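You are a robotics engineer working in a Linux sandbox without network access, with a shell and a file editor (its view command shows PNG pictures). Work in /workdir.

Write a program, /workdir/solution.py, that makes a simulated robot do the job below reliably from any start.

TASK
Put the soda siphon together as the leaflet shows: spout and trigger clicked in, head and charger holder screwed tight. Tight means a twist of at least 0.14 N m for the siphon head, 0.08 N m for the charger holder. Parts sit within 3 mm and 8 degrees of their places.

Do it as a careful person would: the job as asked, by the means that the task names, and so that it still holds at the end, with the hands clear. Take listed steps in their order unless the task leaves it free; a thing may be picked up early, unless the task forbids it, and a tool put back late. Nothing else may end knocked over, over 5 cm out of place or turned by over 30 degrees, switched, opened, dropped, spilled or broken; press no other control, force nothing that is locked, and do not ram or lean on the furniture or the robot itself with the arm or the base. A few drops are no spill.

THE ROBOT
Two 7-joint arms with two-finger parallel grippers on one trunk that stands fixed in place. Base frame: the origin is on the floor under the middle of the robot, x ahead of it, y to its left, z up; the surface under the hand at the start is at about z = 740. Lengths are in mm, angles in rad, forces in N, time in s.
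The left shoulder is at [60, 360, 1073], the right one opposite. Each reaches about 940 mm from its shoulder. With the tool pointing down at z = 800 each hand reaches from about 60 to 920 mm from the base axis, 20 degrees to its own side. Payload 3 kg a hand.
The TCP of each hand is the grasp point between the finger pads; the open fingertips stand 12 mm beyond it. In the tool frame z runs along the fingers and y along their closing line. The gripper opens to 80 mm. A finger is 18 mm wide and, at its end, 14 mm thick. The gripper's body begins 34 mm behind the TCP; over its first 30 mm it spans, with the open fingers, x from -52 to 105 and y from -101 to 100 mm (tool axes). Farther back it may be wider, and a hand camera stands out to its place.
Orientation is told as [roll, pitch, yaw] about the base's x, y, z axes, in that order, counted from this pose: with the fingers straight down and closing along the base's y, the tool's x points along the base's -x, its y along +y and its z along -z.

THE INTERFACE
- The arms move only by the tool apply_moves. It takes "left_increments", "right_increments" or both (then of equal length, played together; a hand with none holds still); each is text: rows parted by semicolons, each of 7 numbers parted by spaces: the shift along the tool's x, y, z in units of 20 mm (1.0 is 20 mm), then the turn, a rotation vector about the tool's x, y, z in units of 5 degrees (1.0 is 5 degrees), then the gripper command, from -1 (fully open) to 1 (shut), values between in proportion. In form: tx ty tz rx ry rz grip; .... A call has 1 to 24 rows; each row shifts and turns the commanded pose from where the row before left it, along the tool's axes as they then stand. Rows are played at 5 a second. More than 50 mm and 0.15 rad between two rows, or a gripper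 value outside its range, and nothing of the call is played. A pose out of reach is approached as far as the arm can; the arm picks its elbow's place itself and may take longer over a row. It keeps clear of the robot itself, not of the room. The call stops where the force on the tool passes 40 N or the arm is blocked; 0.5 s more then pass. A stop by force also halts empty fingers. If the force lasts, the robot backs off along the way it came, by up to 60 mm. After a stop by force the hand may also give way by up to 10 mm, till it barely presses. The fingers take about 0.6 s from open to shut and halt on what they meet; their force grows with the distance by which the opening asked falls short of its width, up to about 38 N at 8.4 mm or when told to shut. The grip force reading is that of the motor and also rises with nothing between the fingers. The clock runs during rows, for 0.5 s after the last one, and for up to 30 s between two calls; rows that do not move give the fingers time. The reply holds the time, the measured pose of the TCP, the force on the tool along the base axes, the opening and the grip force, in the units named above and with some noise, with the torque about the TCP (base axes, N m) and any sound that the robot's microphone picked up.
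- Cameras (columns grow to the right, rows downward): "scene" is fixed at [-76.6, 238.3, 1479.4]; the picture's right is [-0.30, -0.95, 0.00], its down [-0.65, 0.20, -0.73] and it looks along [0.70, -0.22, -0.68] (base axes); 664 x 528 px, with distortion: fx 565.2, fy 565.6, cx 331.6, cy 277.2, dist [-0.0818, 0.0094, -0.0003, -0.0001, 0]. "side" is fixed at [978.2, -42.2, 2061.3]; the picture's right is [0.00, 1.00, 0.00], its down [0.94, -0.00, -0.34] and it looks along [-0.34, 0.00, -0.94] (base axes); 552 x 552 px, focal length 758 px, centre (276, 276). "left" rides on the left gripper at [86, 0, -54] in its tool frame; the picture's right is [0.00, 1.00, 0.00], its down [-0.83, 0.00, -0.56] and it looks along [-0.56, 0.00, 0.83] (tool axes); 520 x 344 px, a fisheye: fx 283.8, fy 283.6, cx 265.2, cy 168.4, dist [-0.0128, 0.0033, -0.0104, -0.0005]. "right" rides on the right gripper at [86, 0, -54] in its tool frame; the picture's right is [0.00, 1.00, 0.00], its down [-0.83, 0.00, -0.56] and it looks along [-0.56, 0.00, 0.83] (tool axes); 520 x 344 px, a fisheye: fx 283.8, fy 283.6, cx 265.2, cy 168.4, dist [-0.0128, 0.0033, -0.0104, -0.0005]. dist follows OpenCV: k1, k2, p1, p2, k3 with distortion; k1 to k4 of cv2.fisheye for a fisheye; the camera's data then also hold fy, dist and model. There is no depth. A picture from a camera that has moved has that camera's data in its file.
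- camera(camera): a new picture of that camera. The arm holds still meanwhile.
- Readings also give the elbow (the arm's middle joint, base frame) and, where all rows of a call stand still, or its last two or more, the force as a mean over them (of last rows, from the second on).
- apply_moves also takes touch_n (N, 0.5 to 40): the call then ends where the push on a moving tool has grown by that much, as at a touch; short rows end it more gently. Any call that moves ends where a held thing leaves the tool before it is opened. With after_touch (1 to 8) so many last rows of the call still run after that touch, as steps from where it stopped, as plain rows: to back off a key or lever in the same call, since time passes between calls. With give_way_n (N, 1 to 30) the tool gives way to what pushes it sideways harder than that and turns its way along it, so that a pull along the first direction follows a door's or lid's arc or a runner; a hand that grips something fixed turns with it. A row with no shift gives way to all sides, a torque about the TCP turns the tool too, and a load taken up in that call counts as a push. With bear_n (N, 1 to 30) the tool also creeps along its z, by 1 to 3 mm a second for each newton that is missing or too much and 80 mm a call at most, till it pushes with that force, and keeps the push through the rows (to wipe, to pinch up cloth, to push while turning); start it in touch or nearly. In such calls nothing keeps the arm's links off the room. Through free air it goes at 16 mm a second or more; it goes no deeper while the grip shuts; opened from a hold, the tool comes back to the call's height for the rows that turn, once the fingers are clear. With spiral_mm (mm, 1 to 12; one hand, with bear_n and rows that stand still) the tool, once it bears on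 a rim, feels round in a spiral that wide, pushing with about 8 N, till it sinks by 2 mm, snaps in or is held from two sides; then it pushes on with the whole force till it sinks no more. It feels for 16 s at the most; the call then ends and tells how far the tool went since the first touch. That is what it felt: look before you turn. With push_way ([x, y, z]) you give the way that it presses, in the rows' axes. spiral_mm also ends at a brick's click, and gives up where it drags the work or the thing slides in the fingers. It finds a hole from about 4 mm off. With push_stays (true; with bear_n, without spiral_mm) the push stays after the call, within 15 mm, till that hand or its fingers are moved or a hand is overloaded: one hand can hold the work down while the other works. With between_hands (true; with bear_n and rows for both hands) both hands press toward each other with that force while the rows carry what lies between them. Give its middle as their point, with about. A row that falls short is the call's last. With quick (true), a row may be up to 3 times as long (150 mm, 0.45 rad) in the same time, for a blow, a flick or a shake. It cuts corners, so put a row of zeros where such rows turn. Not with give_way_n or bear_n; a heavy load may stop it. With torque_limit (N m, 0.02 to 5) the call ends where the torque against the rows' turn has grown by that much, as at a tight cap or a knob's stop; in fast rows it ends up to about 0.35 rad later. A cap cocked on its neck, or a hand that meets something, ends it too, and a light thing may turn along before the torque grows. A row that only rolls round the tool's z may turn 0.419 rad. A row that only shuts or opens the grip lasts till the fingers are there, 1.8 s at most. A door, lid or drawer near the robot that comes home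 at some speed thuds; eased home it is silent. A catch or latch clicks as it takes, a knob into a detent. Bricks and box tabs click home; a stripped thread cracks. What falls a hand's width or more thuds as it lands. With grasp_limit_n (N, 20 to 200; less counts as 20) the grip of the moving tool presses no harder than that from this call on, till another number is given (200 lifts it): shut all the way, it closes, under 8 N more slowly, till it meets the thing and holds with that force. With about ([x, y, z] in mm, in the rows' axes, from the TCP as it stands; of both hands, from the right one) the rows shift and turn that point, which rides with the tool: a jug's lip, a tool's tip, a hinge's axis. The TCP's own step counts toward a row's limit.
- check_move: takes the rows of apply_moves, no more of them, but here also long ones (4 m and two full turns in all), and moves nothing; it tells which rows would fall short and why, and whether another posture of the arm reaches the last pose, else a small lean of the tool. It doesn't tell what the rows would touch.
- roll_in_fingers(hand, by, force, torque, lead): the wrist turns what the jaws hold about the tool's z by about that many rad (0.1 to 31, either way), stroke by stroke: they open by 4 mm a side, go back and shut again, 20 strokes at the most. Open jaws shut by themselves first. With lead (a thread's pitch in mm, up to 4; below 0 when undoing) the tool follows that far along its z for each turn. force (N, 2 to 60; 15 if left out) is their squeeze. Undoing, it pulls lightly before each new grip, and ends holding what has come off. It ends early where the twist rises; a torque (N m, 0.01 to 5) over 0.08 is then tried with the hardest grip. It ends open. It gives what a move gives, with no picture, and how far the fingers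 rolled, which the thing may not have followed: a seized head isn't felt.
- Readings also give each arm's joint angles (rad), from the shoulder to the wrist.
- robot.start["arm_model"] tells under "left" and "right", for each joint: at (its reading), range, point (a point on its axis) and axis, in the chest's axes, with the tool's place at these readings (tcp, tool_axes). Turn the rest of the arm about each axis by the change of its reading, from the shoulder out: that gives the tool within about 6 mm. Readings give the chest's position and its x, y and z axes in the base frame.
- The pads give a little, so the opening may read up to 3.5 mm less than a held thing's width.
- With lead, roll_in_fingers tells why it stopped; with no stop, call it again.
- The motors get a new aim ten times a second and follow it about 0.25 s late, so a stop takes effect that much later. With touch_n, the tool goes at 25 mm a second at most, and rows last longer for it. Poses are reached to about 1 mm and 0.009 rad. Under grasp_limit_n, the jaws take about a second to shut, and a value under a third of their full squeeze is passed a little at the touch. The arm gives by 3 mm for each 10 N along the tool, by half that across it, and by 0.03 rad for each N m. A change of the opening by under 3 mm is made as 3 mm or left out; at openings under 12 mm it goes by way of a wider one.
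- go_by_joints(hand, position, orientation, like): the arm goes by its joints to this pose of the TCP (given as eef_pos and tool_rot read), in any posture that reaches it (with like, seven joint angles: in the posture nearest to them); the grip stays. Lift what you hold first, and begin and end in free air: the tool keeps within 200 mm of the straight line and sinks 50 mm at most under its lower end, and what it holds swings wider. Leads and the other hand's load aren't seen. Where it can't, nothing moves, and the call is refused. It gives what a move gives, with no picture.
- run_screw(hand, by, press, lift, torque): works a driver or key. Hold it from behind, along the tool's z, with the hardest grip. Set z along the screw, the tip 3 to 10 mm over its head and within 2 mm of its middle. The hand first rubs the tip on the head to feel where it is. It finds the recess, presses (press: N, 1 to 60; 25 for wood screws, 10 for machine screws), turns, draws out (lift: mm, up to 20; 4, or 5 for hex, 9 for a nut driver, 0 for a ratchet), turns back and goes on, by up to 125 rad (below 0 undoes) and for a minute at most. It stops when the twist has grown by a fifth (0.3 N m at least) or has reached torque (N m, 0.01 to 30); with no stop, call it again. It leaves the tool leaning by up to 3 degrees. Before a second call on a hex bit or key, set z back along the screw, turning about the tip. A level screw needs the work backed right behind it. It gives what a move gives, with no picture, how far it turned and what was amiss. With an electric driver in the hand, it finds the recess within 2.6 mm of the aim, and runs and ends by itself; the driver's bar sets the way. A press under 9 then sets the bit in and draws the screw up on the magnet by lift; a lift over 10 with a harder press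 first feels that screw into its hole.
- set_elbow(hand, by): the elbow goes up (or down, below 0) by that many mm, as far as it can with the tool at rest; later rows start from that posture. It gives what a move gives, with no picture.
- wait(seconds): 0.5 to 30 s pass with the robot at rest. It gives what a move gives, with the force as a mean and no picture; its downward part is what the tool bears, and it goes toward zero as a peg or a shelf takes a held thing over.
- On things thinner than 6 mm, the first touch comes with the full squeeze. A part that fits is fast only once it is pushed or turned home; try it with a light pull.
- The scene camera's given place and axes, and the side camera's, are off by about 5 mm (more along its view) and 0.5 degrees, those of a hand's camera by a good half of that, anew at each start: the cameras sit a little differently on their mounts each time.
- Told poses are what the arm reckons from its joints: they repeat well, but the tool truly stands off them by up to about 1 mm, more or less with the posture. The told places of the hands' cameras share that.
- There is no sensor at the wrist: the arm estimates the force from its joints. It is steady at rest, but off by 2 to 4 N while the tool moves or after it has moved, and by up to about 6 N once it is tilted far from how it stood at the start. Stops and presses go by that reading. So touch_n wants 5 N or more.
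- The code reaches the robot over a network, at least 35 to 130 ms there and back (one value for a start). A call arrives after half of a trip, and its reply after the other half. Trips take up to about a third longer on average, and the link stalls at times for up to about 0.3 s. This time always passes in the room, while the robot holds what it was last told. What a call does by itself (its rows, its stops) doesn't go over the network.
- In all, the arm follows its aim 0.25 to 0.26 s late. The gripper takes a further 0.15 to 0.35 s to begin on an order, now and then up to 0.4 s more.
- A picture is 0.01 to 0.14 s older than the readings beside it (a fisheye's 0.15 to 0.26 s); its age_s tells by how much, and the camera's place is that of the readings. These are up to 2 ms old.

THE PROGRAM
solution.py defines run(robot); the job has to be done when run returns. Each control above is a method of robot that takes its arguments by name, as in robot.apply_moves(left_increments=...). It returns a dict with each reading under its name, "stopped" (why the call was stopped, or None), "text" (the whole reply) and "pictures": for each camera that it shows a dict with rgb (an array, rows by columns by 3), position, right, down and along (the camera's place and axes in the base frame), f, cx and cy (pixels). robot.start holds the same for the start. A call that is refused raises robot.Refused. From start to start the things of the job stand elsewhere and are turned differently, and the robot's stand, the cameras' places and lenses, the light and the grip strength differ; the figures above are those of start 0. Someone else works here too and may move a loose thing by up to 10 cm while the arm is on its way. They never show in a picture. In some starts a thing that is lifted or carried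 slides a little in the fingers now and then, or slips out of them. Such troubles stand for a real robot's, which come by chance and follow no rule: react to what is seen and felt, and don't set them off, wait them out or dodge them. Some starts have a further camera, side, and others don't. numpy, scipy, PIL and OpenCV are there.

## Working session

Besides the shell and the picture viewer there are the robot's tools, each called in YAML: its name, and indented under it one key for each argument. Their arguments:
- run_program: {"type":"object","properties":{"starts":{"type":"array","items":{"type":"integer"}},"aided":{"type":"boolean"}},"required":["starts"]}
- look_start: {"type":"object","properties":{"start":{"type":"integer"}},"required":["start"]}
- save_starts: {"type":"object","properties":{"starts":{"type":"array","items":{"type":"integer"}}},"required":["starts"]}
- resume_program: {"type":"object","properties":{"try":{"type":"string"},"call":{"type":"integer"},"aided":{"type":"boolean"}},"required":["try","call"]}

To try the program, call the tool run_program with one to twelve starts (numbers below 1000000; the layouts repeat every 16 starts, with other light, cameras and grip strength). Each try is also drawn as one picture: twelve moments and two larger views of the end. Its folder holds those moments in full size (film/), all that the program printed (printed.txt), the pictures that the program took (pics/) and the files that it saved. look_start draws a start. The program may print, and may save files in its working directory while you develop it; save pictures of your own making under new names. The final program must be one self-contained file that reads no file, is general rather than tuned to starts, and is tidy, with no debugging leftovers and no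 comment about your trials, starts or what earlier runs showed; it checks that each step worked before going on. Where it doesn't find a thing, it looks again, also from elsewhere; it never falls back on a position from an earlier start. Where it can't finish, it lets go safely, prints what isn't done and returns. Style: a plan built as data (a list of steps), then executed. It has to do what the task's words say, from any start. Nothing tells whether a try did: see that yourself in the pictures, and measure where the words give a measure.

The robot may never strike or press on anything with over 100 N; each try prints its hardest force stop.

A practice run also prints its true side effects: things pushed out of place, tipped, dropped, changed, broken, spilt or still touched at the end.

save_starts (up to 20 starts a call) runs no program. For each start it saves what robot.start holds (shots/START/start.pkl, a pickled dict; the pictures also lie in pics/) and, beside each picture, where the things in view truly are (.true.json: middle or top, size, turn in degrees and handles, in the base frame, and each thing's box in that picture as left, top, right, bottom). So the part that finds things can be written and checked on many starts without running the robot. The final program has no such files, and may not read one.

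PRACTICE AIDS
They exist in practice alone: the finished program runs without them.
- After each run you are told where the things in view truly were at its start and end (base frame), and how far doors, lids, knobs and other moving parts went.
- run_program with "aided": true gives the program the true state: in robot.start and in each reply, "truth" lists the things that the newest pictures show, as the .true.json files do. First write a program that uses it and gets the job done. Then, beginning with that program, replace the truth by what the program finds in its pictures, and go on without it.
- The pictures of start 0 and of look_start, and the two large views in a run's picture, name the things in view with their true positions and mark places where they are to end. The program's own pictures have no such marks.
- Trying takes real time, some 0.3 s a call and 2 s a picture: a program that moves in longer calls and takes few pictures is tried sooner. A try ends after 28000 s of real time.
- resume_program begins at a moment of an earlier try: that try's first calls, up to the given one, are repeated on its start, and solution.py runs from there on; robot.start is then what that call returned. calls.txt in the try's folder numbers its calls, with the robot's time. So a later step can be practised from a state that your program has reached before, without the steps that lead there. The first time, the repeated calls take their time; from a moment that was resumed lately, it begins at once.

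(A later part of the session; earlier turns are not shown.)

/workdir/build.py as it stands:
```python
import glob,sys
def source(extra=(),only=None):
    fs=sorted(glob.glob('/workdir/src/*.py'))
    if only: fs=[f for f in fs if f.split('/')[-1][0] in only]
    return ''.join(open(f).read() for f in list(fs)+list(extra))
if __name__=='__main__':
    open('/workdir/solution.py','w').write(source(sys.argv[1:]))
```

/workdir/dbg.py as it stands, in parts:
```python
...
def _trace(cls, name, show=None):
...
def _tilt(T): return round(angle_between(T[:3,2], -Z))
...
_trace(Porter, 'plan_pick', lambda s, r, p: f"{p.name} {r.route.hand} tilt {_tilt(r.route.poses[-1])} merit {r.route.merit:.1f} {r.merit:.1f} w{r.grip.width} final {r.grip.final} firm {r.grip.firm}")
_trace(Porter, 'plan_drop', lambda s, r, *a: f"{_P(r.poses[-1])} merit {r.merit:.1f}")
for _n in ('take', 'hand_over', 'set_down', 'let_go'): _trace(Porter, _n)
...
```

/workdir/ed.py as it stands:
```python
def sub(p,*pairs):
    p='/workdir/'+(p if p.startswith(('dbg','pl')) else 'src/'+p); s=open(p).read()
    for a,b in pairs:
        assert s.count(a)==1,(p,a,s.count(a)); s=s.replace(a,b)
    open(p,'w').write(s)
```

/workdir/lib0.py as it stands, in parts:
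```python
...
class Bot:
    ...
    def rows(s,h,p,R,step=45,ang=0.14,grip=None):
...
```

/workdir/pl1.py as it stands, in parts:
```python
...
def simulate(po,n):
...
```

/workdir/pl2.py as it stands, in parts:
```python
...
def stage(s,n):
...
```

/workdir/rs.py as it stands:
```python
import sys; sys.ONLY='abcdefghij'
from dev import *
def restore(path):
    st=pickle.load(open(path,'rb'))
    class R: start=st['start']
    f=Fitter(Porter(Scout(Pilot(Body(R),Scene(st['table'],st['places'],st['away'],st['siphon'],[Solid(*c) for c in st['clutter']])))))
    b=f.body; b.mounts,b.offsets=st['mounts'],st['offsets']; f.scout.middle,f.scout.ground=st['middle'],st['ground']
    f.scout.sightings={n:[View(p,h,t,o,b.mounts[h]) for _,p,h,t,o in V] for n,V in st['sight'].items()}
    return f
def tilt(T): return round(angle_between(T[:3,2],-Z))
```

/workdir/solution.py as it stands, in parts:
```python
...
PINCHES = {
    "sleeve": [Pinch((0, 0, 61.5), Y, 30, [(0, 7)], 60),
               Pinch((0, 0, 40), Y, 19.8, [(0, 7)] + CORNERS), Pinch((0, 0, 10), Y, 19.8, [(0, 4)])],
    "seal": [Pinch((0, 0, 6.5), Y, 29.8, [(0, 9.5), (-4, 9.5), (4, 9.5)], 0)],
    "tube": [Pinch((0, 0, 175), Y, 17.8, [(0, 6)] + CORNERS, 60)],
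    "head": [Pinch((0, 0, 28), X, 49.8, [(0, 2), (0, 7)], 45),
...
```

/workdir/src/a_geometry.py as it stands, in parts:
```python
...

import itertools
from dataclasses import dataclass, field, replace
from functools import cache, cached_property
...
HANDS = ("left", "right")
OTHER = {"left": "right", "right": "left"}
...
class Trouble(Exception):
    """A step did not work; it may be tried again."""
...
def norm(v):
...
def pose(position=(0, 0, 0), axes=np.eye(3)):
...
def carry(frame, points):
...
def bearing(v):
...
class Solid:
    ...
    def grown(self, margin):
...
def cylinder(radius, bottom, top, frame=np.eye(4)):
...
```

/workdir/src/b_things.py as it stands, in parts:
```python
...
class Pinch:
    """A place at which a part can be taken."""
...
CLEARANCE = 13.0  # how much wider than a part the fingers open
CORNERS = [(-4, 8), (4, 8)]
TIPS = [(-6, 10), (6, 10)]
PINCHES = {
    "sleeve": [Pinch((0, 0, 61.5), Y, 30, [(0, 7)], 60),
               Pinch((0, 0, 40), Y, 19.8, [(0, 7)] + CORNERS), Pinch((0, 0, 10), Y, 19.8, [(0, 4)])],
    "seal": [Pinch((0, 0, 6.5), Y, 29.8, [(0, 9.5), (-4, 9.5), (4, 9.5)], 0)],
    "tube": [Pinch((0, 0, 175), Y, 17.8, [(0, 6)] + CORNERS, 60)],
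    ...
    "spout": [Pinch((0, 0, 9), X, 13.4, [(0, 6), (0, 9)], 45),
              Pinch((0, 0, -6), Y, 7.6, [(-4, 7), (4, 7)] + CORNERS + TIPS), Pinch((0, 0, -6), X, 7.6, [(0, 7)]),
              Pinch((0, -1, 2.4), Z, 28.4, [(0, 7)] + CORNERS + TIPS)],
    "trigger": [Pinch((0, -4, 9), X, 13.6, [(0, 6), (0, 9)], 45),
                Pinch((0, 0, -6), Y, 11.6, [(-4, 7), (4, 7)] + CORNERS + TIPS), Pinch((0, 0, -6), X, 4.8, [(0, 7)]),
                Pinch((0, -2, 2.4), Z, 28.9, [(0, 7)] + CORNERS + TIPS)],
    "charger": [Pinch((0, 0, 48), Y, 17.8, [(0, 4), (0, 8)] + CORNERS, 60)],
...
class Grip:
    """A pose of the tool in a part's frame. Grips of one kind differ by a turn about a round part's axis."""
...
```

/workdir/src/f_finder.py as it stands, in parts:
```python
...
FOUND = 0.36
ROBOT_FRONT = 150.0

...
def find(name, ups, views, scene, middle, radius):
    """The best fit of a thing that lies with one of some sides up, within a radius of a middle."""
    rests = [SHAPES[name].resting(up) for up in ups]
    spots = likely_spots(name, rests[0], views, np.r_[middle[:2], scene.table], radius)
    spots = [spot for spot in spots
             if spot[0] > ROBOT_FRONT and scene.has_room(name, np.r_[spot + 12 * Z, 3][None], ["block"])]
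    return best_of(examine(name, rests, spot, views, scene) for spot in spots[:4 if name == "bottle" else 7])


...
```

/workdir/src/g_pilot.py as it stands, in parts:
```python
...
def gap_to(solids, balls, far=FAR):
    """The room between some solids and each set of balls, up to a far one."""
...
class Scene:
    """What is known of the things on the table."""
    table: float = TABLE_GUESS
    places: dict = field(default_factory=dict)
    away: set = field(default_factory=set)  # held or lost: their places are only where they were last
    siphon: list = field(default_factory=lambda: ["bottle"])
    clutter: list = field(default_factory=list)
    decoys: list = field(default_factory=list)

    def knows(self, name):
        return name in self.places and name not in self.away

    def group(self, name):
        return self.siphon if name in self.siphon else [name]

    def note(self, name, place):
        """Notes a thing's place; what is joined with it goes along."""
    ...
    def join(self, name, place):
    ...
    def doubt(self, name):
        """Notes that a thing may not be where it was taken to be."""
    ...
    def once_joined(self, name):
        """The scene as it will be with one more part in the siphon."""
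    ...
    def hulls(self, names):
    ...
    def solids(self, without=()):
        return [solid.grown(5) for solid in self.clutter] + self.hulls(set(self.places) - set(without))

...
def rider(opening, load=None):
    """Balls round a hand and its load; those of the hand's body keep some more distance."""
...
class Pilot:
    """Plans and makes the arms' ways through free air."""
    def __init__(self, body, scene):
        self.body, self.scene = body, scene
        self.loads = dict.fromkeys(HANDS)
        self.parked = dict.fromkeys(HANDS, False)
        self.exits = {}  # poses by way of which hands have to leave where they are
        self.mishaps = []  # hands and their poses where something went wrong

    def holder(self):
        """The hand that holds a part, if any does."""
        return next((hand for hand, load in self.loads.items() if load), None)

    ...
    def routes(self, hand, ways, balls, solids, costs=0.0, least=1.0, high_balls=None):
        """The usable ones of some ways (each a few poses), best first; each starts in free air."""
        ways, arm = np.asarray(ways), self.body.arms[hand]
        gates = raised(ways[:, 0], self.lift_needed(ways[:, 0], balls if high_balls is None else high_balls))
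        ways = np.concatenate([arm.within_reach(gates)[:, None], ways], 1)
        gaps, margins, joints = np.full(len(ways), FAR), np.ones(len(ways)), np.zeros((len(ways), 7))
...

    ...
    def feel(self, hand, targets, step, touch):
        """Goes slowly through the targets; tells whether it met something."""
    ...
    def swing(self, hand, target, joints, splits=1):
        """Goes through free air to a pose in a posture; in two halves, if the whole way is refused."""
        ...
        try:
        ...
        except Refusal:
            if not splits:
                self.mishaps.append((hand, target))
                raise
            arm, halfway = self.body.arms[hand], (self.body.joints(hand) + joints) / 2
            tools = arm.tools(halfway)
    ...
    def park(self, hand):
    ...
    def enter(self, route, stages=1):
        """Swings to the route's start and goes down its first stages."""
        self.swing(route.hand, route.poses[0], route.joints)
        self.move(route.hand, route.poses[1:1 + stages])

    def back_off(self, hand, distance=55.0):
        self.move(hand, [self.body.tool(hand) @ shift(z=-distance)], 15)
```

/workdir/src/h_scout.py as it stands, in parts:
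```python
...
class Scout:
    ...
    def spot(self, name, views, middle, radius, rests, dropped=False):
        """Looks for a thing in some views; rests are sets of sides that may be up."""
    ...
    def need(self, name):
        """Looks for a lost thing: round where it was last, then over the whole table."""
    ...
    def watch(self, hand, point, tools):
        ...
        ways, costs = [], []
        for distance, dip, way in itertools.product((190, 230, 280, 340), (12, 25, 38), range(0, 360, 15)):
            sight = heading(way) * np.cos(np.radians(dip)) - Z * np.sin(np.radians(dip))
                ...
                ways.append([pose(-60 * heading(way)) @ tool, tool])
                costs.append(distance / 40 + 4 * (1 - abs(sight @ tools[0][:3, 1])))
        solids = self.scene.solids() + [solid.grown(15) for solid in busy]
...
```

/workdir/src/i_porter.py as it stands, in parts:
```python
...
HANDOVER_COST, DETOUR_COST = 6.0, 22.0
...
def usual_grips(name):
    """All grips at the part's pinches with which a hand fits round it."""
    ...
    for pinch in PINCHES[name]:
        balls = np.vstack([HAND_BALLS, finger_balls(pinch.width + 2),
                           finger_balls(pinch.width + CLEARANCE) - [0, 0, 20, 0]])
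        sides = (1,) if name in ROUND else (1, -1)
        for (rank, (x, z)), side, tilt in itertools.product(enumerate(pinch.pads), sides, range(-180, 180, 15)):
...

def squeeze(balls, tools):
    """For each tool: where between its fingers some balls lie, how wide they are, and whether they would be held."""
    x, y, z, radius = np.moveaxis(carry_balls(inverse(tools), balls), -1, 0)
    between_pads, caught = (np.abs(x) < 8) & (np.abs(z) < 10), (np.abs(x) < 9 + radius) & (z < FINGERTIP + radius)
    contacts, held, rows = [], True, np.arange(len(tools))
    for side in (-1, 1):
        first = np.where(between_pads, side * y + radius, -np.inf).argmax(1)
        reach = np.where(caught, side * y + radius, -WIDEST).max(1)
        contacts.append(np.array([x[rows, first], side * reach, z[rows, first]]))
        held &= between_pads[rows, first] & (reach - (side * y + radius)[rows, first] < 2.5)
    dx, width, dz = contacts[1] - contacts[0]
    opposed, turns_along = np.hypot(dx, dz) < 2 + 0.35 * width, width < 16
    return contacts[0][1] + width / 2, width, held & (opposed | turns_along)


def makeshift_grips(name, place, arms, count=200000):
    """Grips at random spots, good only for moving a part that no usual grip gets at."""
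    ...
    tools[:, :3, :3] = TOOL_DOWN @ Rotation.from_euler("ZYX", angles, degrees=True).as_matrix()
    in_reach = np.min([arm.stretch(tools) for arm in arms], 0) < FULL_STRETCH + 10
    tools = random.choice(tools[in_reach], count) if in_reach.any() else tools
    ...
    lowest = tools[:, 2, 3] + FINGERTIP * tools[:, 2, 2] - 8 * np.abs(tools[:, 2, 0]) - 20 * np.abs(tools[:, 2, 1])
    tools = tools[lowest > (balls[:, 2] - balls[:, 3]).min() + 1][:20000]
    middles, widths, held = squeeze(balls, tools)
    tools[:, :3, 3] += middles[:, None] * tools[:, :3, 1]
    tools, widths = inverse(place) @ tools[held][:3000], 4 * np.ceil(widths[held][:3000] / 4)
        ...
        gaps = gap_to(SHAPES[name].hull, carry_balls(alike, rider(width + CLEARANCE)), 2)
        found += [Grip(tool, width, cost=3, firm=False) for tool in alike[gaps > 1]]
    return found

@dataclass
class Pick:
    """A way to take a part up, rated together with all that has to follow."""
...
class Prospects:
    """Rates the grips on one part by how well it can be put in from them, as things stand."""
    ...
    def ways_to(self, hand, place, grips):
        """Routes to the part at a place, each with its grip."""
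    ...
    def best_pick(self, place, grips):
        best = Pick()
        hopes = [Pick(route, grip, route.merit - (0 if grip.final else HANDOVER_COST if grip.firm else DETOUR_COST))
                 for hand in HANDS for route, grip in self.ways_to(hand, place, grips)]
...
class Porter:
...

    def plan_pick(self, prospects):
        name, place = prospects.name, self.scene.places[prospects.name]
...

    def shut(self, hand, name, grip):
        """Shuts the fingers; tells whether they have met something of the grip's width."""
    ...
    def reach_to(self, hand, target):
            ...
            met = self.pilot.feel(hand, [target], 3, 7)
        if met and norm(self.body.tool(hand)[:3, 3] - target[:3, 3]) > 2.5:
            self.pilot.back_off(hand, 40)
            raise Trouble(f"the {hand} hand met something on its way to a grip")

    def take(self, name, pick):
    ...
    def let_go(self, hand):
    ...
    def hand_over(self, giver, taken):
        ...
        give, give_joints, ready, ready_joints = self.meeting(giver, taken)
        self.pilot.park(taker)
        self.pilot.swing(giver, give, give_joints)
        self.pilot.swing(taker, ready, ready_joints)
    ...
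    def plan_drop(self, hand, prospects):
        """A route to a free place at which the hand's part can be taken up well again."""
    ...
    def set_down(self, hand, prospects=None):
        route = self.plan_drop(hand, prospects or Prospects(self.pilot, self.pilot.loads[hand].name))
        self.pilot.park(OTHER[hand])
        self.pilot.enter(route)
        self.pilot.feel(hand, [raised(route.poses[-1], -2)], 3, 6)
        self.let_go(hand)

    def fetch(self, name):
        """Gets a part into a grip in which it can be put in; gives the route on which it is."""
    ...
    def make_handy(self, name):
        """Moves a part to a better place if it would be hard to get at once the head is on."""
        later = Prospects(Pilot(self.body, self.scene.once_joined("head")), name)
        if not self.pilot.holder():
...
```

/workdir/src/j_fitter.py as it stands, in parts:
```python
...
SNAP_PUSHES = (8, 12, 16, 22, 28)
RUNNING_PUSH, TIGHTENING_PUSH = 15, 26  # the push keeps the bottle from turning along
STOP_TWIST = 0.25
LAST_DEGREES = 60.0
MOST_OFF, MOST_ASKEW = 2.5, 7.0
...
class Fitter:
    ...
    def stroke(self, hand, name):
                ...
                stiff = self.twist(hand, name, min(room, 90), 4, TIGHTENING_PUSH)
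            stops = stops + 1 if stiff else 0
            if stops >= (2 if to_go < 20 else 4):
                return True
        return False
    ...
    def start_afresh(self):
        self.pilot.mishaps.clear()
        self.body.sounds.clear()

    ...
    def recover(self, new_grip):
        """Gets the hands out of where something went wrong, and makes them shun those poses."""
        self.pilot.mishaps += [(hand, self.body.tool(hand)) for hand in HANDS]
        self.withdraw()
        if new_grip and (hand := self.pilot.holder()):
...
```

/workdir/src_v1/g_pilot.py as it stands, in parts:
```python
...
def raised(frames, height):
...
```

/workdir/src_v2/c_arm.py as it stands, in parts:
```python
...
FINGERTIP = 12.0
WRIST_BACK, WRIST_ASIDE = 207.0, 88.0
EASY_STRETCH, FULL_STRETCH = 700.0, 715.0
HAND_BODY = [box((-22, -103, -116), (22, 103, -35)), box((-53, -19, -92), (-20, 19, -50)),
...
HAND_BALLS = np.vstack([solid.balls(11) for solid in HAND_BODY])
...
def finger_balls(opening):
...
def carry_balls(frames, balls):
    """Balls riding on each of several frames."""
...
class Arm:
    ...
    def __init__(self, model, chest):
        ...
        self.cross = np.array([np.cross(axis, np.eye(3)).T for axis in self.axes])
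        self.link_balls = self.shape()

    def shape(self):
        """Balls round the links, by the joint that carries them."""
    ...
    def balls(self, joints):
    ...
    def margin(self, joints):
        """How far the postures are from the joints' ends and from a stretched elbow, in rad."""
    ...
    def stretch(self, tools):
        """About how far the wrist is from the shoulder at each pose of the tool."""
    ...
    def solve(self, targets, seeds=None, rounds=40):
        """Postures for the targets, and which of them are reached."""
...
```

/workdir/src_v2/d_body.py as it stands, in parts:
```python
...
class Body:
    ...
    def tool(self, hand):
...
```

```bash
cd /workdir && cat > /tmp/e.py <<'EOF'
from ed import sub
sub('c_arm.py',
("EASY_STRETCH, FULL_STRETCH = 700.0, 715.0","EASY_STRETCH, FULL_STRETCH = 700.0, 718.0"),
("""        self.link_balls = self.shape()
""","""        self.link_balls = self.shape()
        self.foot = cylinder(140, -400, 140, pose(self.shoulder))
"""))
sub('b_things.py',
("""TIPS = [(-6, 10), (6, 10)]
""","""EDGES = [(side * x, z) for x, z in ((5.5, 7), (5.5, 8.5), (6.5, 10)) for side in (-1, 1)]
"""),
("""Pinch((0, 0, -6), Y, 7.6, [(-4, 7), (4, 7)] + CORNERS + TIPS), Pinch((0, 0, -6), X, 7.6, [(0, 7)]),
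              Pinch((0, -1, 2.4), Z, 28.4, [(0, 7)] + CORNERS + TIPS)],""",
"""Pinch((0, 0, -6), Y, 7.6, EDGES), Pinch((0, 0, -6), X, 7.6, [(0, 7)]),
              Pinch((0, -1, 2.4), Z, 28.4, [(0, 7)] + EDGES)],"""),
("""Pinch((0, 0, -6), Y, 11.6, [(-4, 7), (4, 7)] + CORNERS + TIPS), Pinch((0, 0, -6), X, 4.8, [(0, 7)]),
                Pinch((0, -2, 2.4), Z, 28.9, [(0, 7)] + CORNERS + TIPS)],""",
"""Pinch((0, 0, -6), Y, 11.6, EDGES), Pinch((0, 0, -6), X, 4.8, [(0, 7)]),
                Pinch((0, -2, 2.4), Z, 28.9, [(0, 7)] + EDGES)],"""))
sub('f_finder.py',
("ROBOT_FRONT = 150.0","NEAREST, FARTHEST = 150.0, 1020.0"),
("""    spots = [spot for spot in spots
             if spot[0] > ROBOT_FRONT and scene""","""    spots = [spot for spot in spots
             if NEAREST < spot[0] < FARTHEST and scene"""))
sub('g_pilot.py',
("""        self.mishaps = []  # hands and their poses where something went wrong
""","""        self.goals = {}  # the pose that each hand set out for last
        self.mishaps = []  # hands and their goals when something went wrong
"""),
("""        ways, arm = np.asarray(ways), self.body.arms[hand]
""","""        ways, arm, solids = np.asarray(ways), self.body.arms[hand], solids + [self.body.arms[OTHER[hand]].foot]
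"""),
("""            if not splits:
                self.mishaps.append((hand, target))
                raise
""","""            if not splits:
                raise
"""),
("""        \"\"\"Swings to the route's start and goes down its first stages.\"\"\"
        self.swing(route.hand, route.poses[0], route.joints)
        self.move(route.hand, route.poses[1:1 + stages])
""","""        \"\"\"Swings to the route's start and goes down its first stages.\"\"\"
        self.goals[route.hand] = route.poses[-1]
        self.swing(route.hand, route.poses[0], route.joints)
        self.move(route.hand, route.poses[1:1 + stages])
        if norm((self.body.tool(route.hand) - route.poses[stages])[:3, 3]) > 12:
            raise Trouble(f"the {route.hand} arm falls short")
"""))
sub('h_scout.py',
("itertools.product((190, 230, 280, 340), (12, 25, 38), range(0, 360, 15))","itertools.product((190, 230, 280, 340), (12, 25, 38, 50), range(0, 360, 15))"),
("costs.append(distance / 40 + 4 *","costs.append(distance / 40 + 3 * (dip > 40) + 4 *"))
sub('i_porter.py',
("""        balls = np.vstack([HAND_BALLS, finger_balls(pinch.width + 2),
                           finger_balls(pinch.width + CLEARANCE) - [0, 0, 20, 0]])
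""","""        balls = np.vstack([HAND_BALLS, finger_balls(pinch.width + CLEARANCE) - [0, 0, 20, 0],
                           *(finger_balls(pinch.width + 2) + [error, 0, 0, 0] for error in (-2, 2))])
"""),
("""    dx, width, dz = contacts[1] - contacts[0]
    opposed, turns_along = np.hypot(dx, dz) < 2 + 0.35 * width, width < 16
    return contacts[0][1] + width / 2, width, held & (opposed | turns_along)
""","""    dx, width, dz = contacts[1] - contacts[0]
    opposed = (np.hypot(dx, dz) < 2 + 0.25 * width) & (np.abs(contacts)[:, 0].max(0) < 6)
    turns_along = width < 16
    return contacts[0][1] + width / 2, width, held & (opposed | turns_along)
"""),
("FULL_STRETCH + 10","FULL_STRETCH + 25"),
("""    tools = tools[lowest > (balls[:, 2] - balls[:, 3]).min() + 1][:20000]
""","""    tools = tools[lowest > (balls[:, 2] - balls[:, 3]).min() + 1]
    tools = tools[np.min([arm.stretch(tools) for arm in arms], 0) < FULL_STRETCH][:20000]
"""),
("Grip(tool, width, cost=3, firm=False)","Grip(tool, width, cost=2 + width / 8, firm=False)"),
("""        if met and norm(self.body.tool(hand)[:3, 3] - target[:3, 3]) > 2.5:
            self.pilot.back_off(hand, 40)
            raise Trouble(f"the {hand} hand met something on its way to a grip")
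""","""        if norm(self.body.tool(hand)[:3, 3] - target[:3, 3]) > (2.5 if met else 5):
            self.pilot.back_off(hand, 40)
            raise Trouble(f"the {hand} hand {'met something' if met else 'fell short'} on its way to a grip")
"""),
("""        self.pilot.park(taker)
        self.pilot.swing(giver""","""        self.pilot.goals = {giver: give, taker: ready}
        self.pilot.park(taker)
        self.pilot.swing(giver"""),
("""        route = self.plan_drop(hand, prospects or Prospects(self.pilot, self.pilot.loads[hand].name))
""","""        name = self.pilot.loads[hand].name
        route = self.plan_drop(hand, prospects or Prospects(self.pilot, name))
"""),
("""        self.pilot.feel(hand, [raised(route.poses[-1], -2)], 3, 6)
        self.let_go(hand)
""","""        self.pilot.feel(hand, [raised(route.poses[-1], -2)], 3, 6)
        self.let_go(hand)
        self.scout.need(name)
"""))
sub('j_fitter.py',
("RUNNING_PUSH, TIGHTENING_PUSH = 15, 26","RUNNING_PUSH, TIGHTENING_PUSH = 15, 29"),
("STOP_TWIST = 0.25\n","STOP_TWIST, STOPS_WHEN_TIGHT = 0.25, 3\n"),
("""            stops = stops + 1 if stiff else 0
            if stops >= (2 if to_go < 20 else 4):
""","""            stops = stops + 1 if stiff else stops if to_go < 20 else 0
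            if stops == STOPS_WHEN_TIGHT:
"""),
("""        self.pilot.mishaps.clear()
""","""        self.pilot.goals, self.pilot.mishaps = {}, []
"""),
("""        self.pilot.mishaps += [(hand, self.body.tool(hand)) for hand in HANDS]
""","""        self.pilot.mishaps += self.pilot.goals.items()
        self.pilot.goals = {}
"""),
("makes them shun those poses","makes them shun what they were after"))
EOF
python3 -c "exec(open('/tmp/e.py').read())"; cat > pl9.py <<'EOF'
from rs import *
from pl1 import simulate
for path,n,move in (('runs/019_start22/state385.pkl','spout',None),('runs/019_start22/state213.pkl','spout',None),('runs/019_start19/state102.pkl','seal',(875,-7.8)),('runs/019_start23/state683.pkl','holder',None)):
    f=restore(path)
    if move: f.scene.places[n][:2,3]=move
    f.scene.away.clear(); print(f.scene.places[n][:3,3],simulate(f.porter,n),flush=True)
EOF
export OMP_NUM_THREADS=1; python3 pl1.py; python3 pl9.py
```

```text
sleeve 2496 104 9
seal 1728 72 3
tube 1224 51 27
head 144 144 28
spout 496 496 28
trigger 440 440 28
charger 2016 84 36
holder 1368 57 18
[ 889.93 -111.21  747.78] spo NO HAND CAN GET AT THE SPOUT
[ 889.93 -111.21  747.78] spo NO HAND CAN GET AT THE SPOUT
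[875.   -7.8 738.7] sea l46~ w32 -11 DROP-3 r0 w30 -0 >0 -3
[399.05 -67.5  755.05] hol l30 w30 -4 >60 -0
```

```bash
cd /workdir && cat > pl10.py <<'EOF'
from rs import *
f=restore('runs/019_start22/state213.pkl'); sc=f.scene; n='spout'; P=sc.places[n]; po=f.porter; sc.away.clear()
G=usual_grips(n)+makeshift_grips(n,P,po.body.arms.values()); T=P@np.array([g.pose for g in G]); print(len(G),{m:p[:3,3].round() for m,p in sc.places.items()},bearing(sc.places['block'][:3,0]))
print([(c.frame[:3,3].round(),np.round(c.half)) for c in sc.clutter])
parts={m:sc.hulls([m]) for m in sc.places if m!=n}; parts.update({f'leaf{i}':[c.grown(5)] for i,c in enumerate(sc.clutter)})
h='right'; arm=po.body.arms[h]
k=np.flatnonzero((arm.stretch(T)<FULL_STRETCH)&(T[:,2,2]<-0.6)); B=[carry_balls([T[i]],rider(G[i].span)) for i in k]
low=np.array([(b[...,2]-b[...,3]).min() for b in B])>sc.table+0.5; print(len(k),low.sum()); B=[b for b,l in zip(B,low) if l]; k=k[low]
q,ok=arm.solve(T[k]); m=arm.margin(q); Lk=arm.balls(q); rows=[]
for i in np.flatnonzero(ok):
    gl={a:round(gap_to(S,Lk[i])) for a,S in parts.items()}; gh={a.upper():round(gap_to(S,B[i])[0]) for a,S in parts.items()}
    rows.append((min(min(gl.values())-5,min(gh.values())),'tilt',tilt(T[k[i]]),'yaw %.0f'%bearing(T[k[i]][:3,2]),'x %.2f'%T[k[i]][2,0],'w',float(G[k[i]].width),'m %.2f'%m[i],{a:g for a,g in (gl|gh).items() if g<15}))
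print(ok.sum())
for r in sorted(rows,key=lambda r:-r[0])[:8]: print(*r)
EOF
OMP_NUM_THREADS=1 python3 pl10.py
```

```text
878 {'bottle': array([375.,  57., 740.]), 'block': array([757.,  66., 740.]), 'tube': array([375.,  57., 755.]), 'head': array([560.,  -9., 740.]), 'holder': array([637.,  74., 755.]), 'sleeve': array([375.,  57., 851.]), 'seal': array([375.,  57., 914.]), 'trigger': array([ 636., -103.,  748.]), 'spout': array([ 890., -111.,  748.]), 'charger': array([627., 128., 741.])} 178.7973975230744
[(array([ 845., -271.,  860.]), array([347., 155.,  30.])), (array([ 827., -745.,  874.]), array([347., 423., 134.])), (array([ 826., -775.,  874.]), array([547., 393., 134.]))]
339 175
175
-7 tilt 44 yaw -27 x 0.70 w 32.0 m 0.15 {'leaf2': 1, 'LEAF0': -7}
-8 tilt 44 yaw -26 x 0.69 w 32.0 m 0.17 {'leaf2': 1, 'LEAF0': -8}
-8 tilt 40 yaw -26 x 0.64 w 32.0 m 0.10 {'leaf2': -2, 'LEAF0': -8}
-9 tilt 51 yaw -26 x 0.78 w 32.0 m 0.22 {'leaf2': 4, 'BLOCK': 11, 'LEAF0': -9}
-10 tilt 44 yaw -24 x 0.69 w 32.0 m 0.20 {'leaf2': 1, 'LEAF0': -10}
-11 tilt 53 yaw -25 x 0.80 w 32.0 m 0.24 {'leaf2': 4, 'BLOCK': 8, 'LEAF0': -11}
-11 tilt 51 yaw -23 x 0.77 w 32.0 m 0.25 {'leaf2': 3, 'BLOCK': 10, 'LEAF0': -11}
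-12 tilt 40 yaw -21 x 0.65 w 32.0 m 0.20 {'leaf2': -2, 'LEAF0': -12}
```

View /workdir/runs/019_start22/film.png

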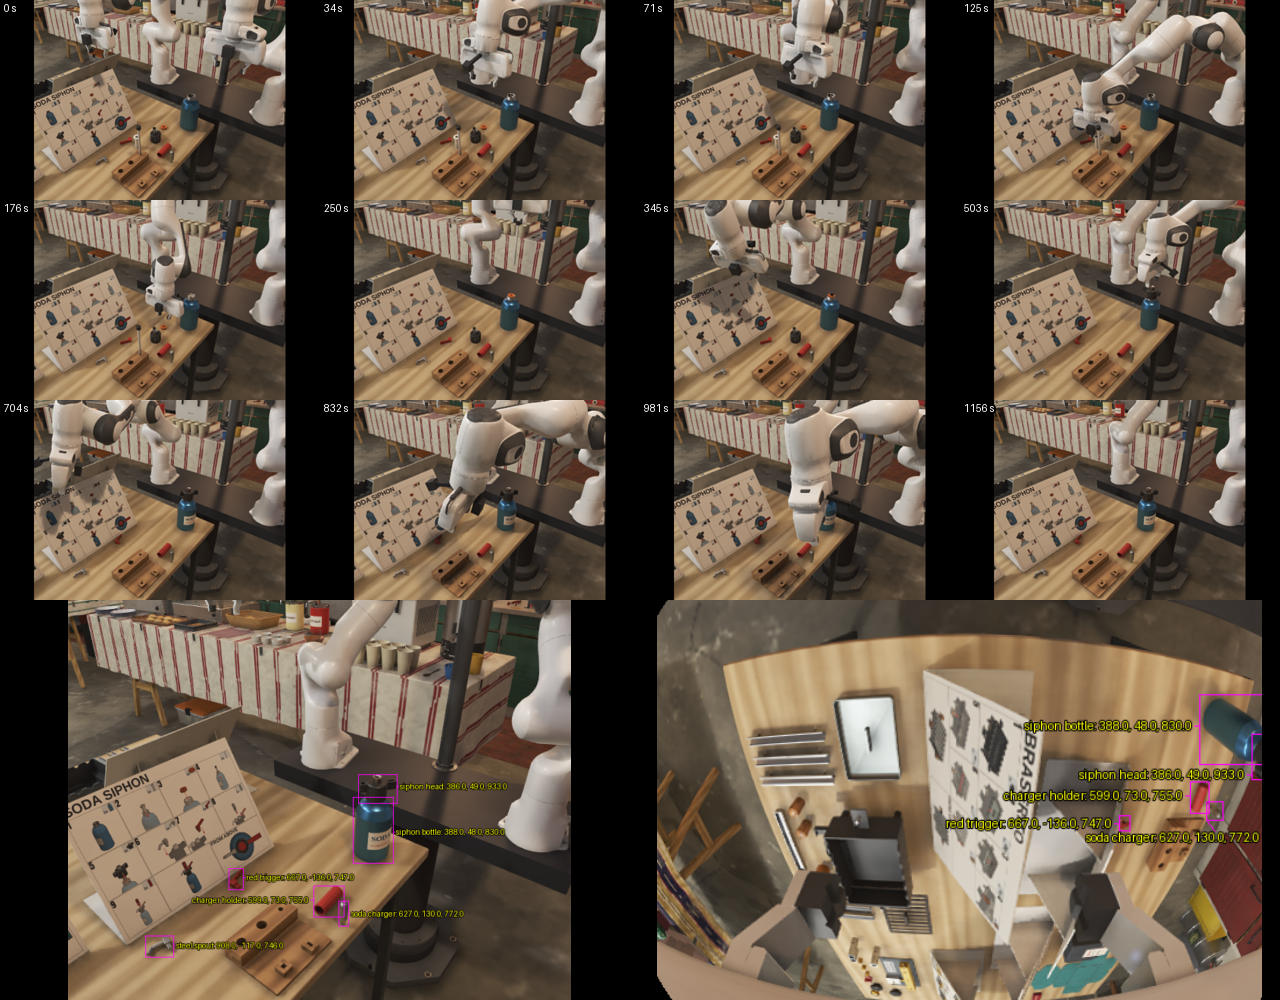

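```bash
cd /workdir && cat > /tmp/e.py <<'EOF'
from ed import sub
sub('a_geometry.py',("import itertools\n","import copy\nimport itertools\n"))
sub('g_pilot.py',
("""    clutter: list = field(default_factory=list)
""","""    clutter: list = field(default_factory=list)
    margin: float = 5.0  # kept round the clutter
"""),
("[solid.grown(5) for solid in self.clutter]","[solid.grown(self.margin) for solid in self.clutter]"),
("""    def holder(self):
""","""    def imagining(self, scene):
        \"\"\"A pilot that plans for another scene.\"\"\"
        pilot = copy.copy(self)
        pilot.scene = scene
        return pilot

    def holder(self):
"""))
s=open('src/i_porter.py').read()
a=s.index('    def plan_pick('); b=s.index('    def shut(')
s=s[:a]+'''    def any_pick(self, name):
        """The safest way to take a part up only to move it; close by the clutter if there is no other."""
        place = self.scene.places[name]
        grips = usual_grips(name) + makeshift_grips(name, place, self.body.arms.values())
        for scene in (self.scene, replace(self.scene, margin=-5)):
            prospects = Prospects(self.pilot.imagining(scene), name)
            if ways := [way for hand in HANDS for way in prospects.ways_to(hand, place, grips)]:
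                return Pick(*max(ways, key=lambda way: way[0].merit))
        return Pick()

    def plan_pick(self, prospects):
        name = prospects.name
        pick = prospects.best_pick(self.scene.places[name], usual_grips(name))
        if pick.merit < -DETOUR_COST:
            pick = self.any_pick(name)
        if not pick.route:
            self.scene.doubt(name)
            raise Trouble(f"no hand can get at the {name}")
        return pick

'''+s[b:]
a=s.index('        later = Prospects(Pilot(')
s=s[:a]+'''        later = Prospects(self.pilot.imagining(self.scene.once_joined("head")), name)
        if not self.pilot.holder():
            self.scout.need(name)
            handy = later.best_pick(self.scene.places[name], usual_grips(name)).merit > -DETOUR_COST
            if handy or not (pick := self.any_pick(name)).route:
                return
            self.take(name, pick)
        self.set_down(self.pilot.holder(), later)
'''
s=s.replace("route.merit - (0 if grip.final else HANDOVER_COST if grip.firm else DETOUR_COST))","route.merit - HANDOVER_COST * (not grip.final))")
open('src/i_porter.py','w').write(s)
sub('dbg.py',("_trace(Porter, 'plan_drop'","""_trace(Porter, 'any_pick', lambda s, r, n: r.route and f"{n} {r.route.hand} tilt {_tilt(r.route.poses[-1])} merit {r.route.merit:.1f} w{r.grip.width} firm {r.grip.firm} at {carry(r.grip.pose, (0, 0, 8))}")
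_trace(Porter, 'plan_drop'"""))
EOF
python3 -c "exec(open('/tmp/e.py').read())"; export OMP_NUM_THREADS=1; python3 pl9.py;  (python3 pl1.py 16 17 18 19 20 21 22 23 > v/pl_a.txt 2>&1 &  python3 pl1.py 24 25 26 27 28 29 30 31 > v/pl_b.txt 2>&1; wait); cat v/pl_a.txt v/pl_b.txt | sed -e 's/ | /|/g' -e 's/ w\([0-9]*\)/w\1/g' -e 's/tub[^|]*|//' -e 's/cha [lr]0w18[^|]*|//' -e 's/hea [lr]0w50[^|]*|//' -e 's/sle [lr]0w30[^|]*|//' -e 's/sea [lr]0w30[^|]*|//'
```

```text
[ 889.93 -111.21  747.78] spo r44~ w32 -13 DROP-8 l5 w8 -1 H >0 -1
[ 889.93 -111.21  747.78] spo r44~ w32 -13 DROP-10 r5 w8 -2 H >0 -1
[875.   -7.8 738.7] sea l46~ w32 -11 DROP-3 r0 w30 -0 >0 -3
[399.05 -67.5  755.05] hol l30 w30 -4 >60 -0
16 23 sle l15w30 -3 >15 -3|spo l5w8 -2 H >0 -1|tri l4w12 -0 H >0 -1|hol r45w30 -5 >45 -0
17 50 spo EARLY l5w28 -0 DROP-11 [ 592. -120.]|tri EARLY r1~w12 -4 DROP-8 [415.  44.]|spo r5w8 -2 H >0 -1|tri r4w12 -0 H >0 -1|hol l0w30 -0 H >0 -1
18 40 sea l15w30 -2 DROP-4 l0w30 -0 >0 -3|spo EARLY r32~w8 -10 DROP-11 [606. 107.]|hea l15w50 -2 >15 0|spo l5w8 -1 H >0 -1|tri l5w12 -2 H >0 -1|hol l0w30 -0 H >0 -0
19 28 sea r30w30 -3 DROP-4 l0w30 -0 >0 -3|tri EARLY r6~w8 -6 DROP-8 [415. -41.]|hea l15w50 -2 >15 -0|spo l3w8 -7 H >0 -1|tri l4w12 -0 H >0 -1|hol l45w30 -5 >45 -0
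20 20 spo l4w8 -3 H >0 -1|tri l4w12 -4 H >0 -1|hol l45w30 -4 >45 -0
21 25 sle r15w30 -2 >15 -3|sea r15w30 -5 DROP-3 l0w30 -0 >0 -3|spo l5w8 -5 H >0 -1|tri l4w12 -0 H >0 -1|hol l0w30 -0 H >0 -0
22 43 spo EARLY r4~w8 -4 DROP-10 [774. -89.]|tri EARLY l1~w16 -4 DROP-9 [635. -52.]|spo r5w8 -3 H >0 -1|tri l4w12 -2 H >0 -1|hol l0w30 -0 H >0 -0
23 37 spo EARLY r28~w12 -7 DROP-8 [ 393. -163.]|tri EARLY l3~w8 -3 DROP-8 [462. -60.]|spo l5w8 -1 H >0 -1|tri l4w12 -0 H >0 -1|hol l30w30 -5 >60 -0
24 28 sle r15w30 -2 >15 -3|spo EARLY l25~w8 -4 DROP-10 [552.  42.]|hea r30w50 -4 >30 -0|spo r5w8 -2 H >0 -1|tri l4w12 -4 H >0 -1|cha l15w18 -2 >15 0|hol l30w30 -9 >60 -0
25 36 tri EARLY l0~w8 -5 DROP-8 [552. -60.]|spo l5w8 -2 H >0 -1|tri l4w12 -1 H >0 -1|hol r45w30 -5 >45 -0
26 24 tri EARLY r6~w8 -5 DROP-8 [632. -97.]|spo r5w8 -7 H >15 -1|tri l4w12 -1 H >0 -1|hol r45w30 -5 >45 -0
27 28 sle r15w30 -2 >15 -3|spo EARLY l10w28 -1 DROP-8 [311. -11.]|hea l30w13 -2 H >45 -0|spo l5w8 -1 H >0 -1|tri l4w12 -5 H >0 -1|cha l15w18 -1 >15 0|hol l30w30 -5 >60 -0
28 38 sle r30w30 -3 >30 -3|sea l15w30 -4 DROP-4 l0w30 -1 >0 -3|tri EARLY l1~w8 -3 DROP-27 [525. -44.]|hea l45w13 -3 H >30 -0|spo r11w8 -5 H >0 -1|tri l2~w8 -3 [9s] DROP-9 l4w12 -1 H >0 -1|cha l45w18 -5 >45 0|hol r45w30 -5 >45 -0
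29 42 sle r45w30 -8 >45 -3|sea r15w30 -3 DROP-4 l0w30 -0 >0 -3|spo EARLY l41~w8 -8 DROP-9 [426. -91.]|tri EARLY l3~w8 -3 DROP-10 [ 404. -132.]|hol EARLY l1~w12 -4 DROP-10 [513.  64.]|spo r5w8 -2 H >0 -1|tri l4w12 -2 H >0 -1|hol r15w30 -1 H >0 -0
30 19 hea l45w13 -4 H >30 -0|spo l5w8 -3 H >0 -2|tri l6w12 -6 H >30 -2|hol r0w30 -0 H >0 -0
31 22 sle r15w30 -2 >15 -3|hea r45w50 -5 >45 -0|spo l5w8 -2 H >0 -1|tri r4w12 -2 H >0 -1|hol r30w30 -1 H >0 -0
```

```bash
cd /workdir && cat > /tmp/e.py <<'EOF'
from ed import sub
sub('i_porter.py',
("""    between_pads, caught = (np.abs(x) < 8) & (np.abs(z) < 10), (np.abs(x) < 9 + radius) & (z < FINGERTIP + radius)
""","""    between_pads = (np.abs(x) < 8) & (np.abs(z) < 10)
    near_fingers = (np.abs(x) < 11 + radius) & (z < FINGERTIP + 3 + radius)
"""),
("np.where(caught, side","np.where(near_fingers, side"))
EOF
python3 -c "exec(open('/tmp/e.py').read())"; export OMP_NUM_THREADS=1; python3 pl9.py;  (python3 pl1.py 18 22 23 > v/pl_a.txt 2>&1 &  python3 pl1.py 24 28 29 > v/pl_b.txt 2>&1; wait); cat v/pl_a.txt v/pl_b.txt | grep -o "^[0-9]* \|[a-z]* EARLY[^|]*\|[a-z]* [lr][0-9]*~[^|]*\|NO HAND[^|]*" | tr '\n' ' '
```

```text
[ 889.93 -111.21  747.78] spo r44~ w32 -13 DROP-8 l5 w8 -1 H >0 -1
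[ 889.93 -111.21  747.78] spo r44~ w32 -13 DROP-10 r5 w8 -2 H >0 -1
[875.   -7.8 738.7] sea l46~ w32 -11 DROP-3 r0 w30 -0 >0 -3
[399.05 -67.5  755.05] hol l30 w30 -4 >60 -0
18  NO HAND CAN GET AT THE SPOUT  22  spo EARLY r2~ w12 -4 DROP-9 [646. -54.]  tri EARLY l1~ w16 -4 DROP-10 [690. -84.]  23  spo EARLY r29~ w12 -8 DROP-8 [ 392. -161.]  tri EARLY l3~ w8 -3 DROP-8 [461. -60.]  24  spo EARLY l19~ w8 -4 DROP-10 [485. -23.]  28  tri EARLY l1~ w8 -3 DROP-27 [525. -44.]  tri l1~ w8 -3 [13s] DROP-9 l4 w12 -1 H >0 -1  29  tri EARLY l4~ w8 -4 DROP-10 [ 402. -132.]  hol EARLY r31~ w36 -10 DROP-8 [488.  61.]  NO HAND CAN GET AT THE SPOUT  
```

```bash
cd /workdir && cat > pl11.py <<'EOF'
from pl2 import *
import inspect
src=open('src/i_porter.py').read(); a=src.index('def squeeze('); b=src.index('@dataclass\nclass Pick'); code=src[a:b]
import dev
for X_,Z_,thr in ((9,0,2.5),(9,3,2.5),(9.5,2,3.5),(10,3,4)):
    exec(code.replace('11 + radius',f'{X_} + radius').replace('FINGERTIP + 3 +',f'FINGERTIP + {Z_} +').replace('first] < 2.5',f'first] < {thr}'),dev.__dict__)
    out=[]
    for s,n,m0 in [(18,'spout','head'),(23,'spout','head'),(29,'spout','head'),(29,'holder','head')]:
        po=stage(s,m0); P=po.scene.places[n]; G=dev.makeshift_grips(n,P,po.body.arms.values())
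        W=sorted([w for h in HANDS for w in Prospects(po.pilot,n).ways_to(h,P,G)],key=lambda w:-w[0].merit)
        out.append(f'{s}{n[0]} {len(G)} {len(W)} '+' '.join(f'w{g.width:.0f}:{r.merit:.0f}' for r,g in W[:2]))
    print(X_,Z_,thr,' | '.join(out),flush=True)
EOF
OMP_NUM_THREADS=1 python3 pl11.py
```

```text
9 0 2.5 18s 339 2 w8:-10 w12:-11 | 23s 433 43 w12:-7 w12:-7 | 29s 269 24 w8:-8 w8:-9 | 29h 1169 27 w12:-4 w8:-7
9 3 2.5 18s 233 1 w12:-11 | 23s 382 40 w12:-7 w12:-7 | 29s 87 0  | 29h 1129 19 w12:-4 w12:-8
9.5 2 3.5 18s 324 2 w12:-8 w12:-11 | 23s 362 33 w12:-7 w12:-7 | 29s 155 14 w16:-11 w16:-11 | 29h 1510 39 w12:-4 w36:-9
10 3 4 18s 300 1 w12:-8 | 23s 313 30 w12:-7 w12:-8 | 29s 137 12 w16:-9 w16:-11 | 29h 1632 54 w36:-9 w36:-9
```

```bash
cd /workdir && cat > /tmp/e.py <<'EOF'
from ed import sub
sub('i_porter.py',
("(np.abs(x) < 11 + radius) & (z < FINGERTIP + 3 + radius)","(np.abs(x) < 9.5 + radius) & (z < FINGERTIP + 1 + radius)"),
("first] < 2.5)","first] < 3)"),
("count=200000","count=600000"),
("< FULL_STRETCH][:20000]","< FULL_STRETCH][:2000000 // len(balls)]"),
("""    tools[:, :3, 3] += middles""","""    held &= widths > 0.85 * min(pinch.width for pinch in PINCHES[name])
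    tools[:, :3, 3] += middles"""))
EOF
python3 -c "exec(open('/tmp/e.py').read())"; export OMP_NUM_THREADS=1; python3 pl9.py;  (python3 pl1.py 18 22 23 > v/pl_a.txt 2>&1 &  python3 pl1.py 24 28 29 > v/pl_b.txt 2>&1; wait); cat v/pl_a.txt v/pl_b.txt | grep -o "^[0-9]* [0-9]*\|[a-z]* EARLY[^|]*\|[a-z]* [lr][0-9]*~[^|]*\|NO HAND[^|]*" | tr '\n' ' '; python3 build.py && python3 undef.py solution.py && python3 build.py dbg.py
```

```text
[ 889.93 -111.21  747.78] spo r53~ w28 -13 DROP-9 r5 w8 -1 H >0 -1
[ 889.93 -111.21  747.78] spo r53~ w28 -13 DROP-12 r5 w8 -2 H >0 -1
[875.   -7.8 738.7] sea NO HAND CAN GET AT THE SEAL
[399.05 -67.5  755.05] hol l30 w30 -4 >60 -0
18 43 spo EARLY r31~ w8 -7 DROP-10 [764. -70.]  22 48 spo EARLY r2~ w12 -4 DROP-9 [646.  -5.]  tri EARLY l3~ w16 -4 DROP-11 [668. -82.]  23 41 spo EARLY r32~ w12 -7 DROP-9 [ 392. -161.]  tri EARLY l1~ w8 -3 DROP-8 [461. -60.]  24 31 spo EARLY l15~ w8 -4 DROP-10 [485. -23.]  28 55 tri EARLY l0~ w8 -3 DROP-27 [772. 108.]  tri l5~ w8 -4 [11s] DROP-9 l4 w12 -1 H >0 -1  29 46 spo EARLY l45~ w8 -8 DROP-9 [426. -92.]  tri EARLY l1~ w12 -4 DROP-10 [ 414. -133.]  hol EARLY l27~ w32 -10 DROP-5 [466.  66.]  undefined {}
unused ['angle_between']
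attrs set()
long [497, 506, 551, 863, 1496, 1664, 1767, 1987, 2072]
```

```bash
cd /workdir && cat > /tmp/e.py <<'EOF'
from ed import sub
sub('b_things.py',
("[(0, 9.5), (-4, 9.5), (4, 9.5)], 0)]","[(0, 9.5), (-4, 9.5), (4, 9.5), (-1, 12), (1, 12)], 0)]"))
EOF
python3 -c "exec(open('/tmp/e.py').read())"; export OMP_NUM_THREADS=1; sed -i 's/^for path,n,move in (\(.*\)):$/for path,n,move in (\1)[slice(*map(int,sys.argv[1:]))]:/' pl9.py; python3 pl9.py 2 3; python3 pl1.py 19 21 | cut -c1-90;  python3 build.py dbg.py
```

```text
[875.   -7.8 738.7] sea l45 w30 -7 DROP-3 r0 w30 -0 >0 -3
19 42 sle r0 w30 -0 >0 -3 | sea r30 w30 -3 DROP-4 l0 w30 -0 >0 -3 | tub r0 w18 -1 >0 -3 | 
21 33 sle r15 w30 -2 >15 -3 | sea r15 w30 -5 DROP-3 l0 w30 -0 >0 -3 | tub l0 w18 -1 >0 -3 
```

```bash
cd /workdir && ls && wc -l src/*.py solution.py dbg.py && ls runs | tail -30
```

```text
bt1.py
build.py
cal0.py
cd1.py
crop.py
cs.py
dbg.py
dev.py
dims.py
dims2.py
e1.py
e2.py
e3.py
e4.py
e5.py
ed.py
exp.py
fd1.py
fd2.py
fd3.py
fing.py
grid.py
lg.sh
lib0.py
lib1.py
lib2.py
lib3.py
mont.py
or1.py
ov1.py
par.pkl
pf1.py
pics
pl1.py
pl10.py
pl11.py
pl2.py
pl3.py
pl4.py
pl5.py
pl6.py
pl7.py
pl8.py
pl9.py
po.pkl
ray.py
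rs.py
runs
s4.py
shapes0.py
shots
solution.py
sp1.py
src
src_v1
src_v2
start0
sv.py
t1.py
t2.py
t3.py
t4.py
t5.py
tmp1.py
tw.py
undef.py
v
x1.py
   156 src/a_geometry.py
   119 src/b_shapes.py
   160 src/b_things.py
   144 src/c_arm.py
    98 src/d_body.py
   233 src/e_vision.py
   134 src/f_finder.py
   285 src/g_pilot.py
   195 src/h_scout.py
   353 src/i_porter.py
   272 src/j_fitter.py
    52 src/z_plan.py
  2323 solution.py
   122 dbg.py
  4646 total
015_start4
016_start16
016_start17
016_start18
016_start19
016_start20
016_start21
016_start22
016_start23
016_start24
016_start25
016_start26
016_start27
017_start28
017_start29
017_start30
017_start31
018_start16
018_start17
018_start20
018_start24
019_start16
019_start17
019_start18
019_start19
019_start22
019_start23
019_start28
019_start29
020_start19
```

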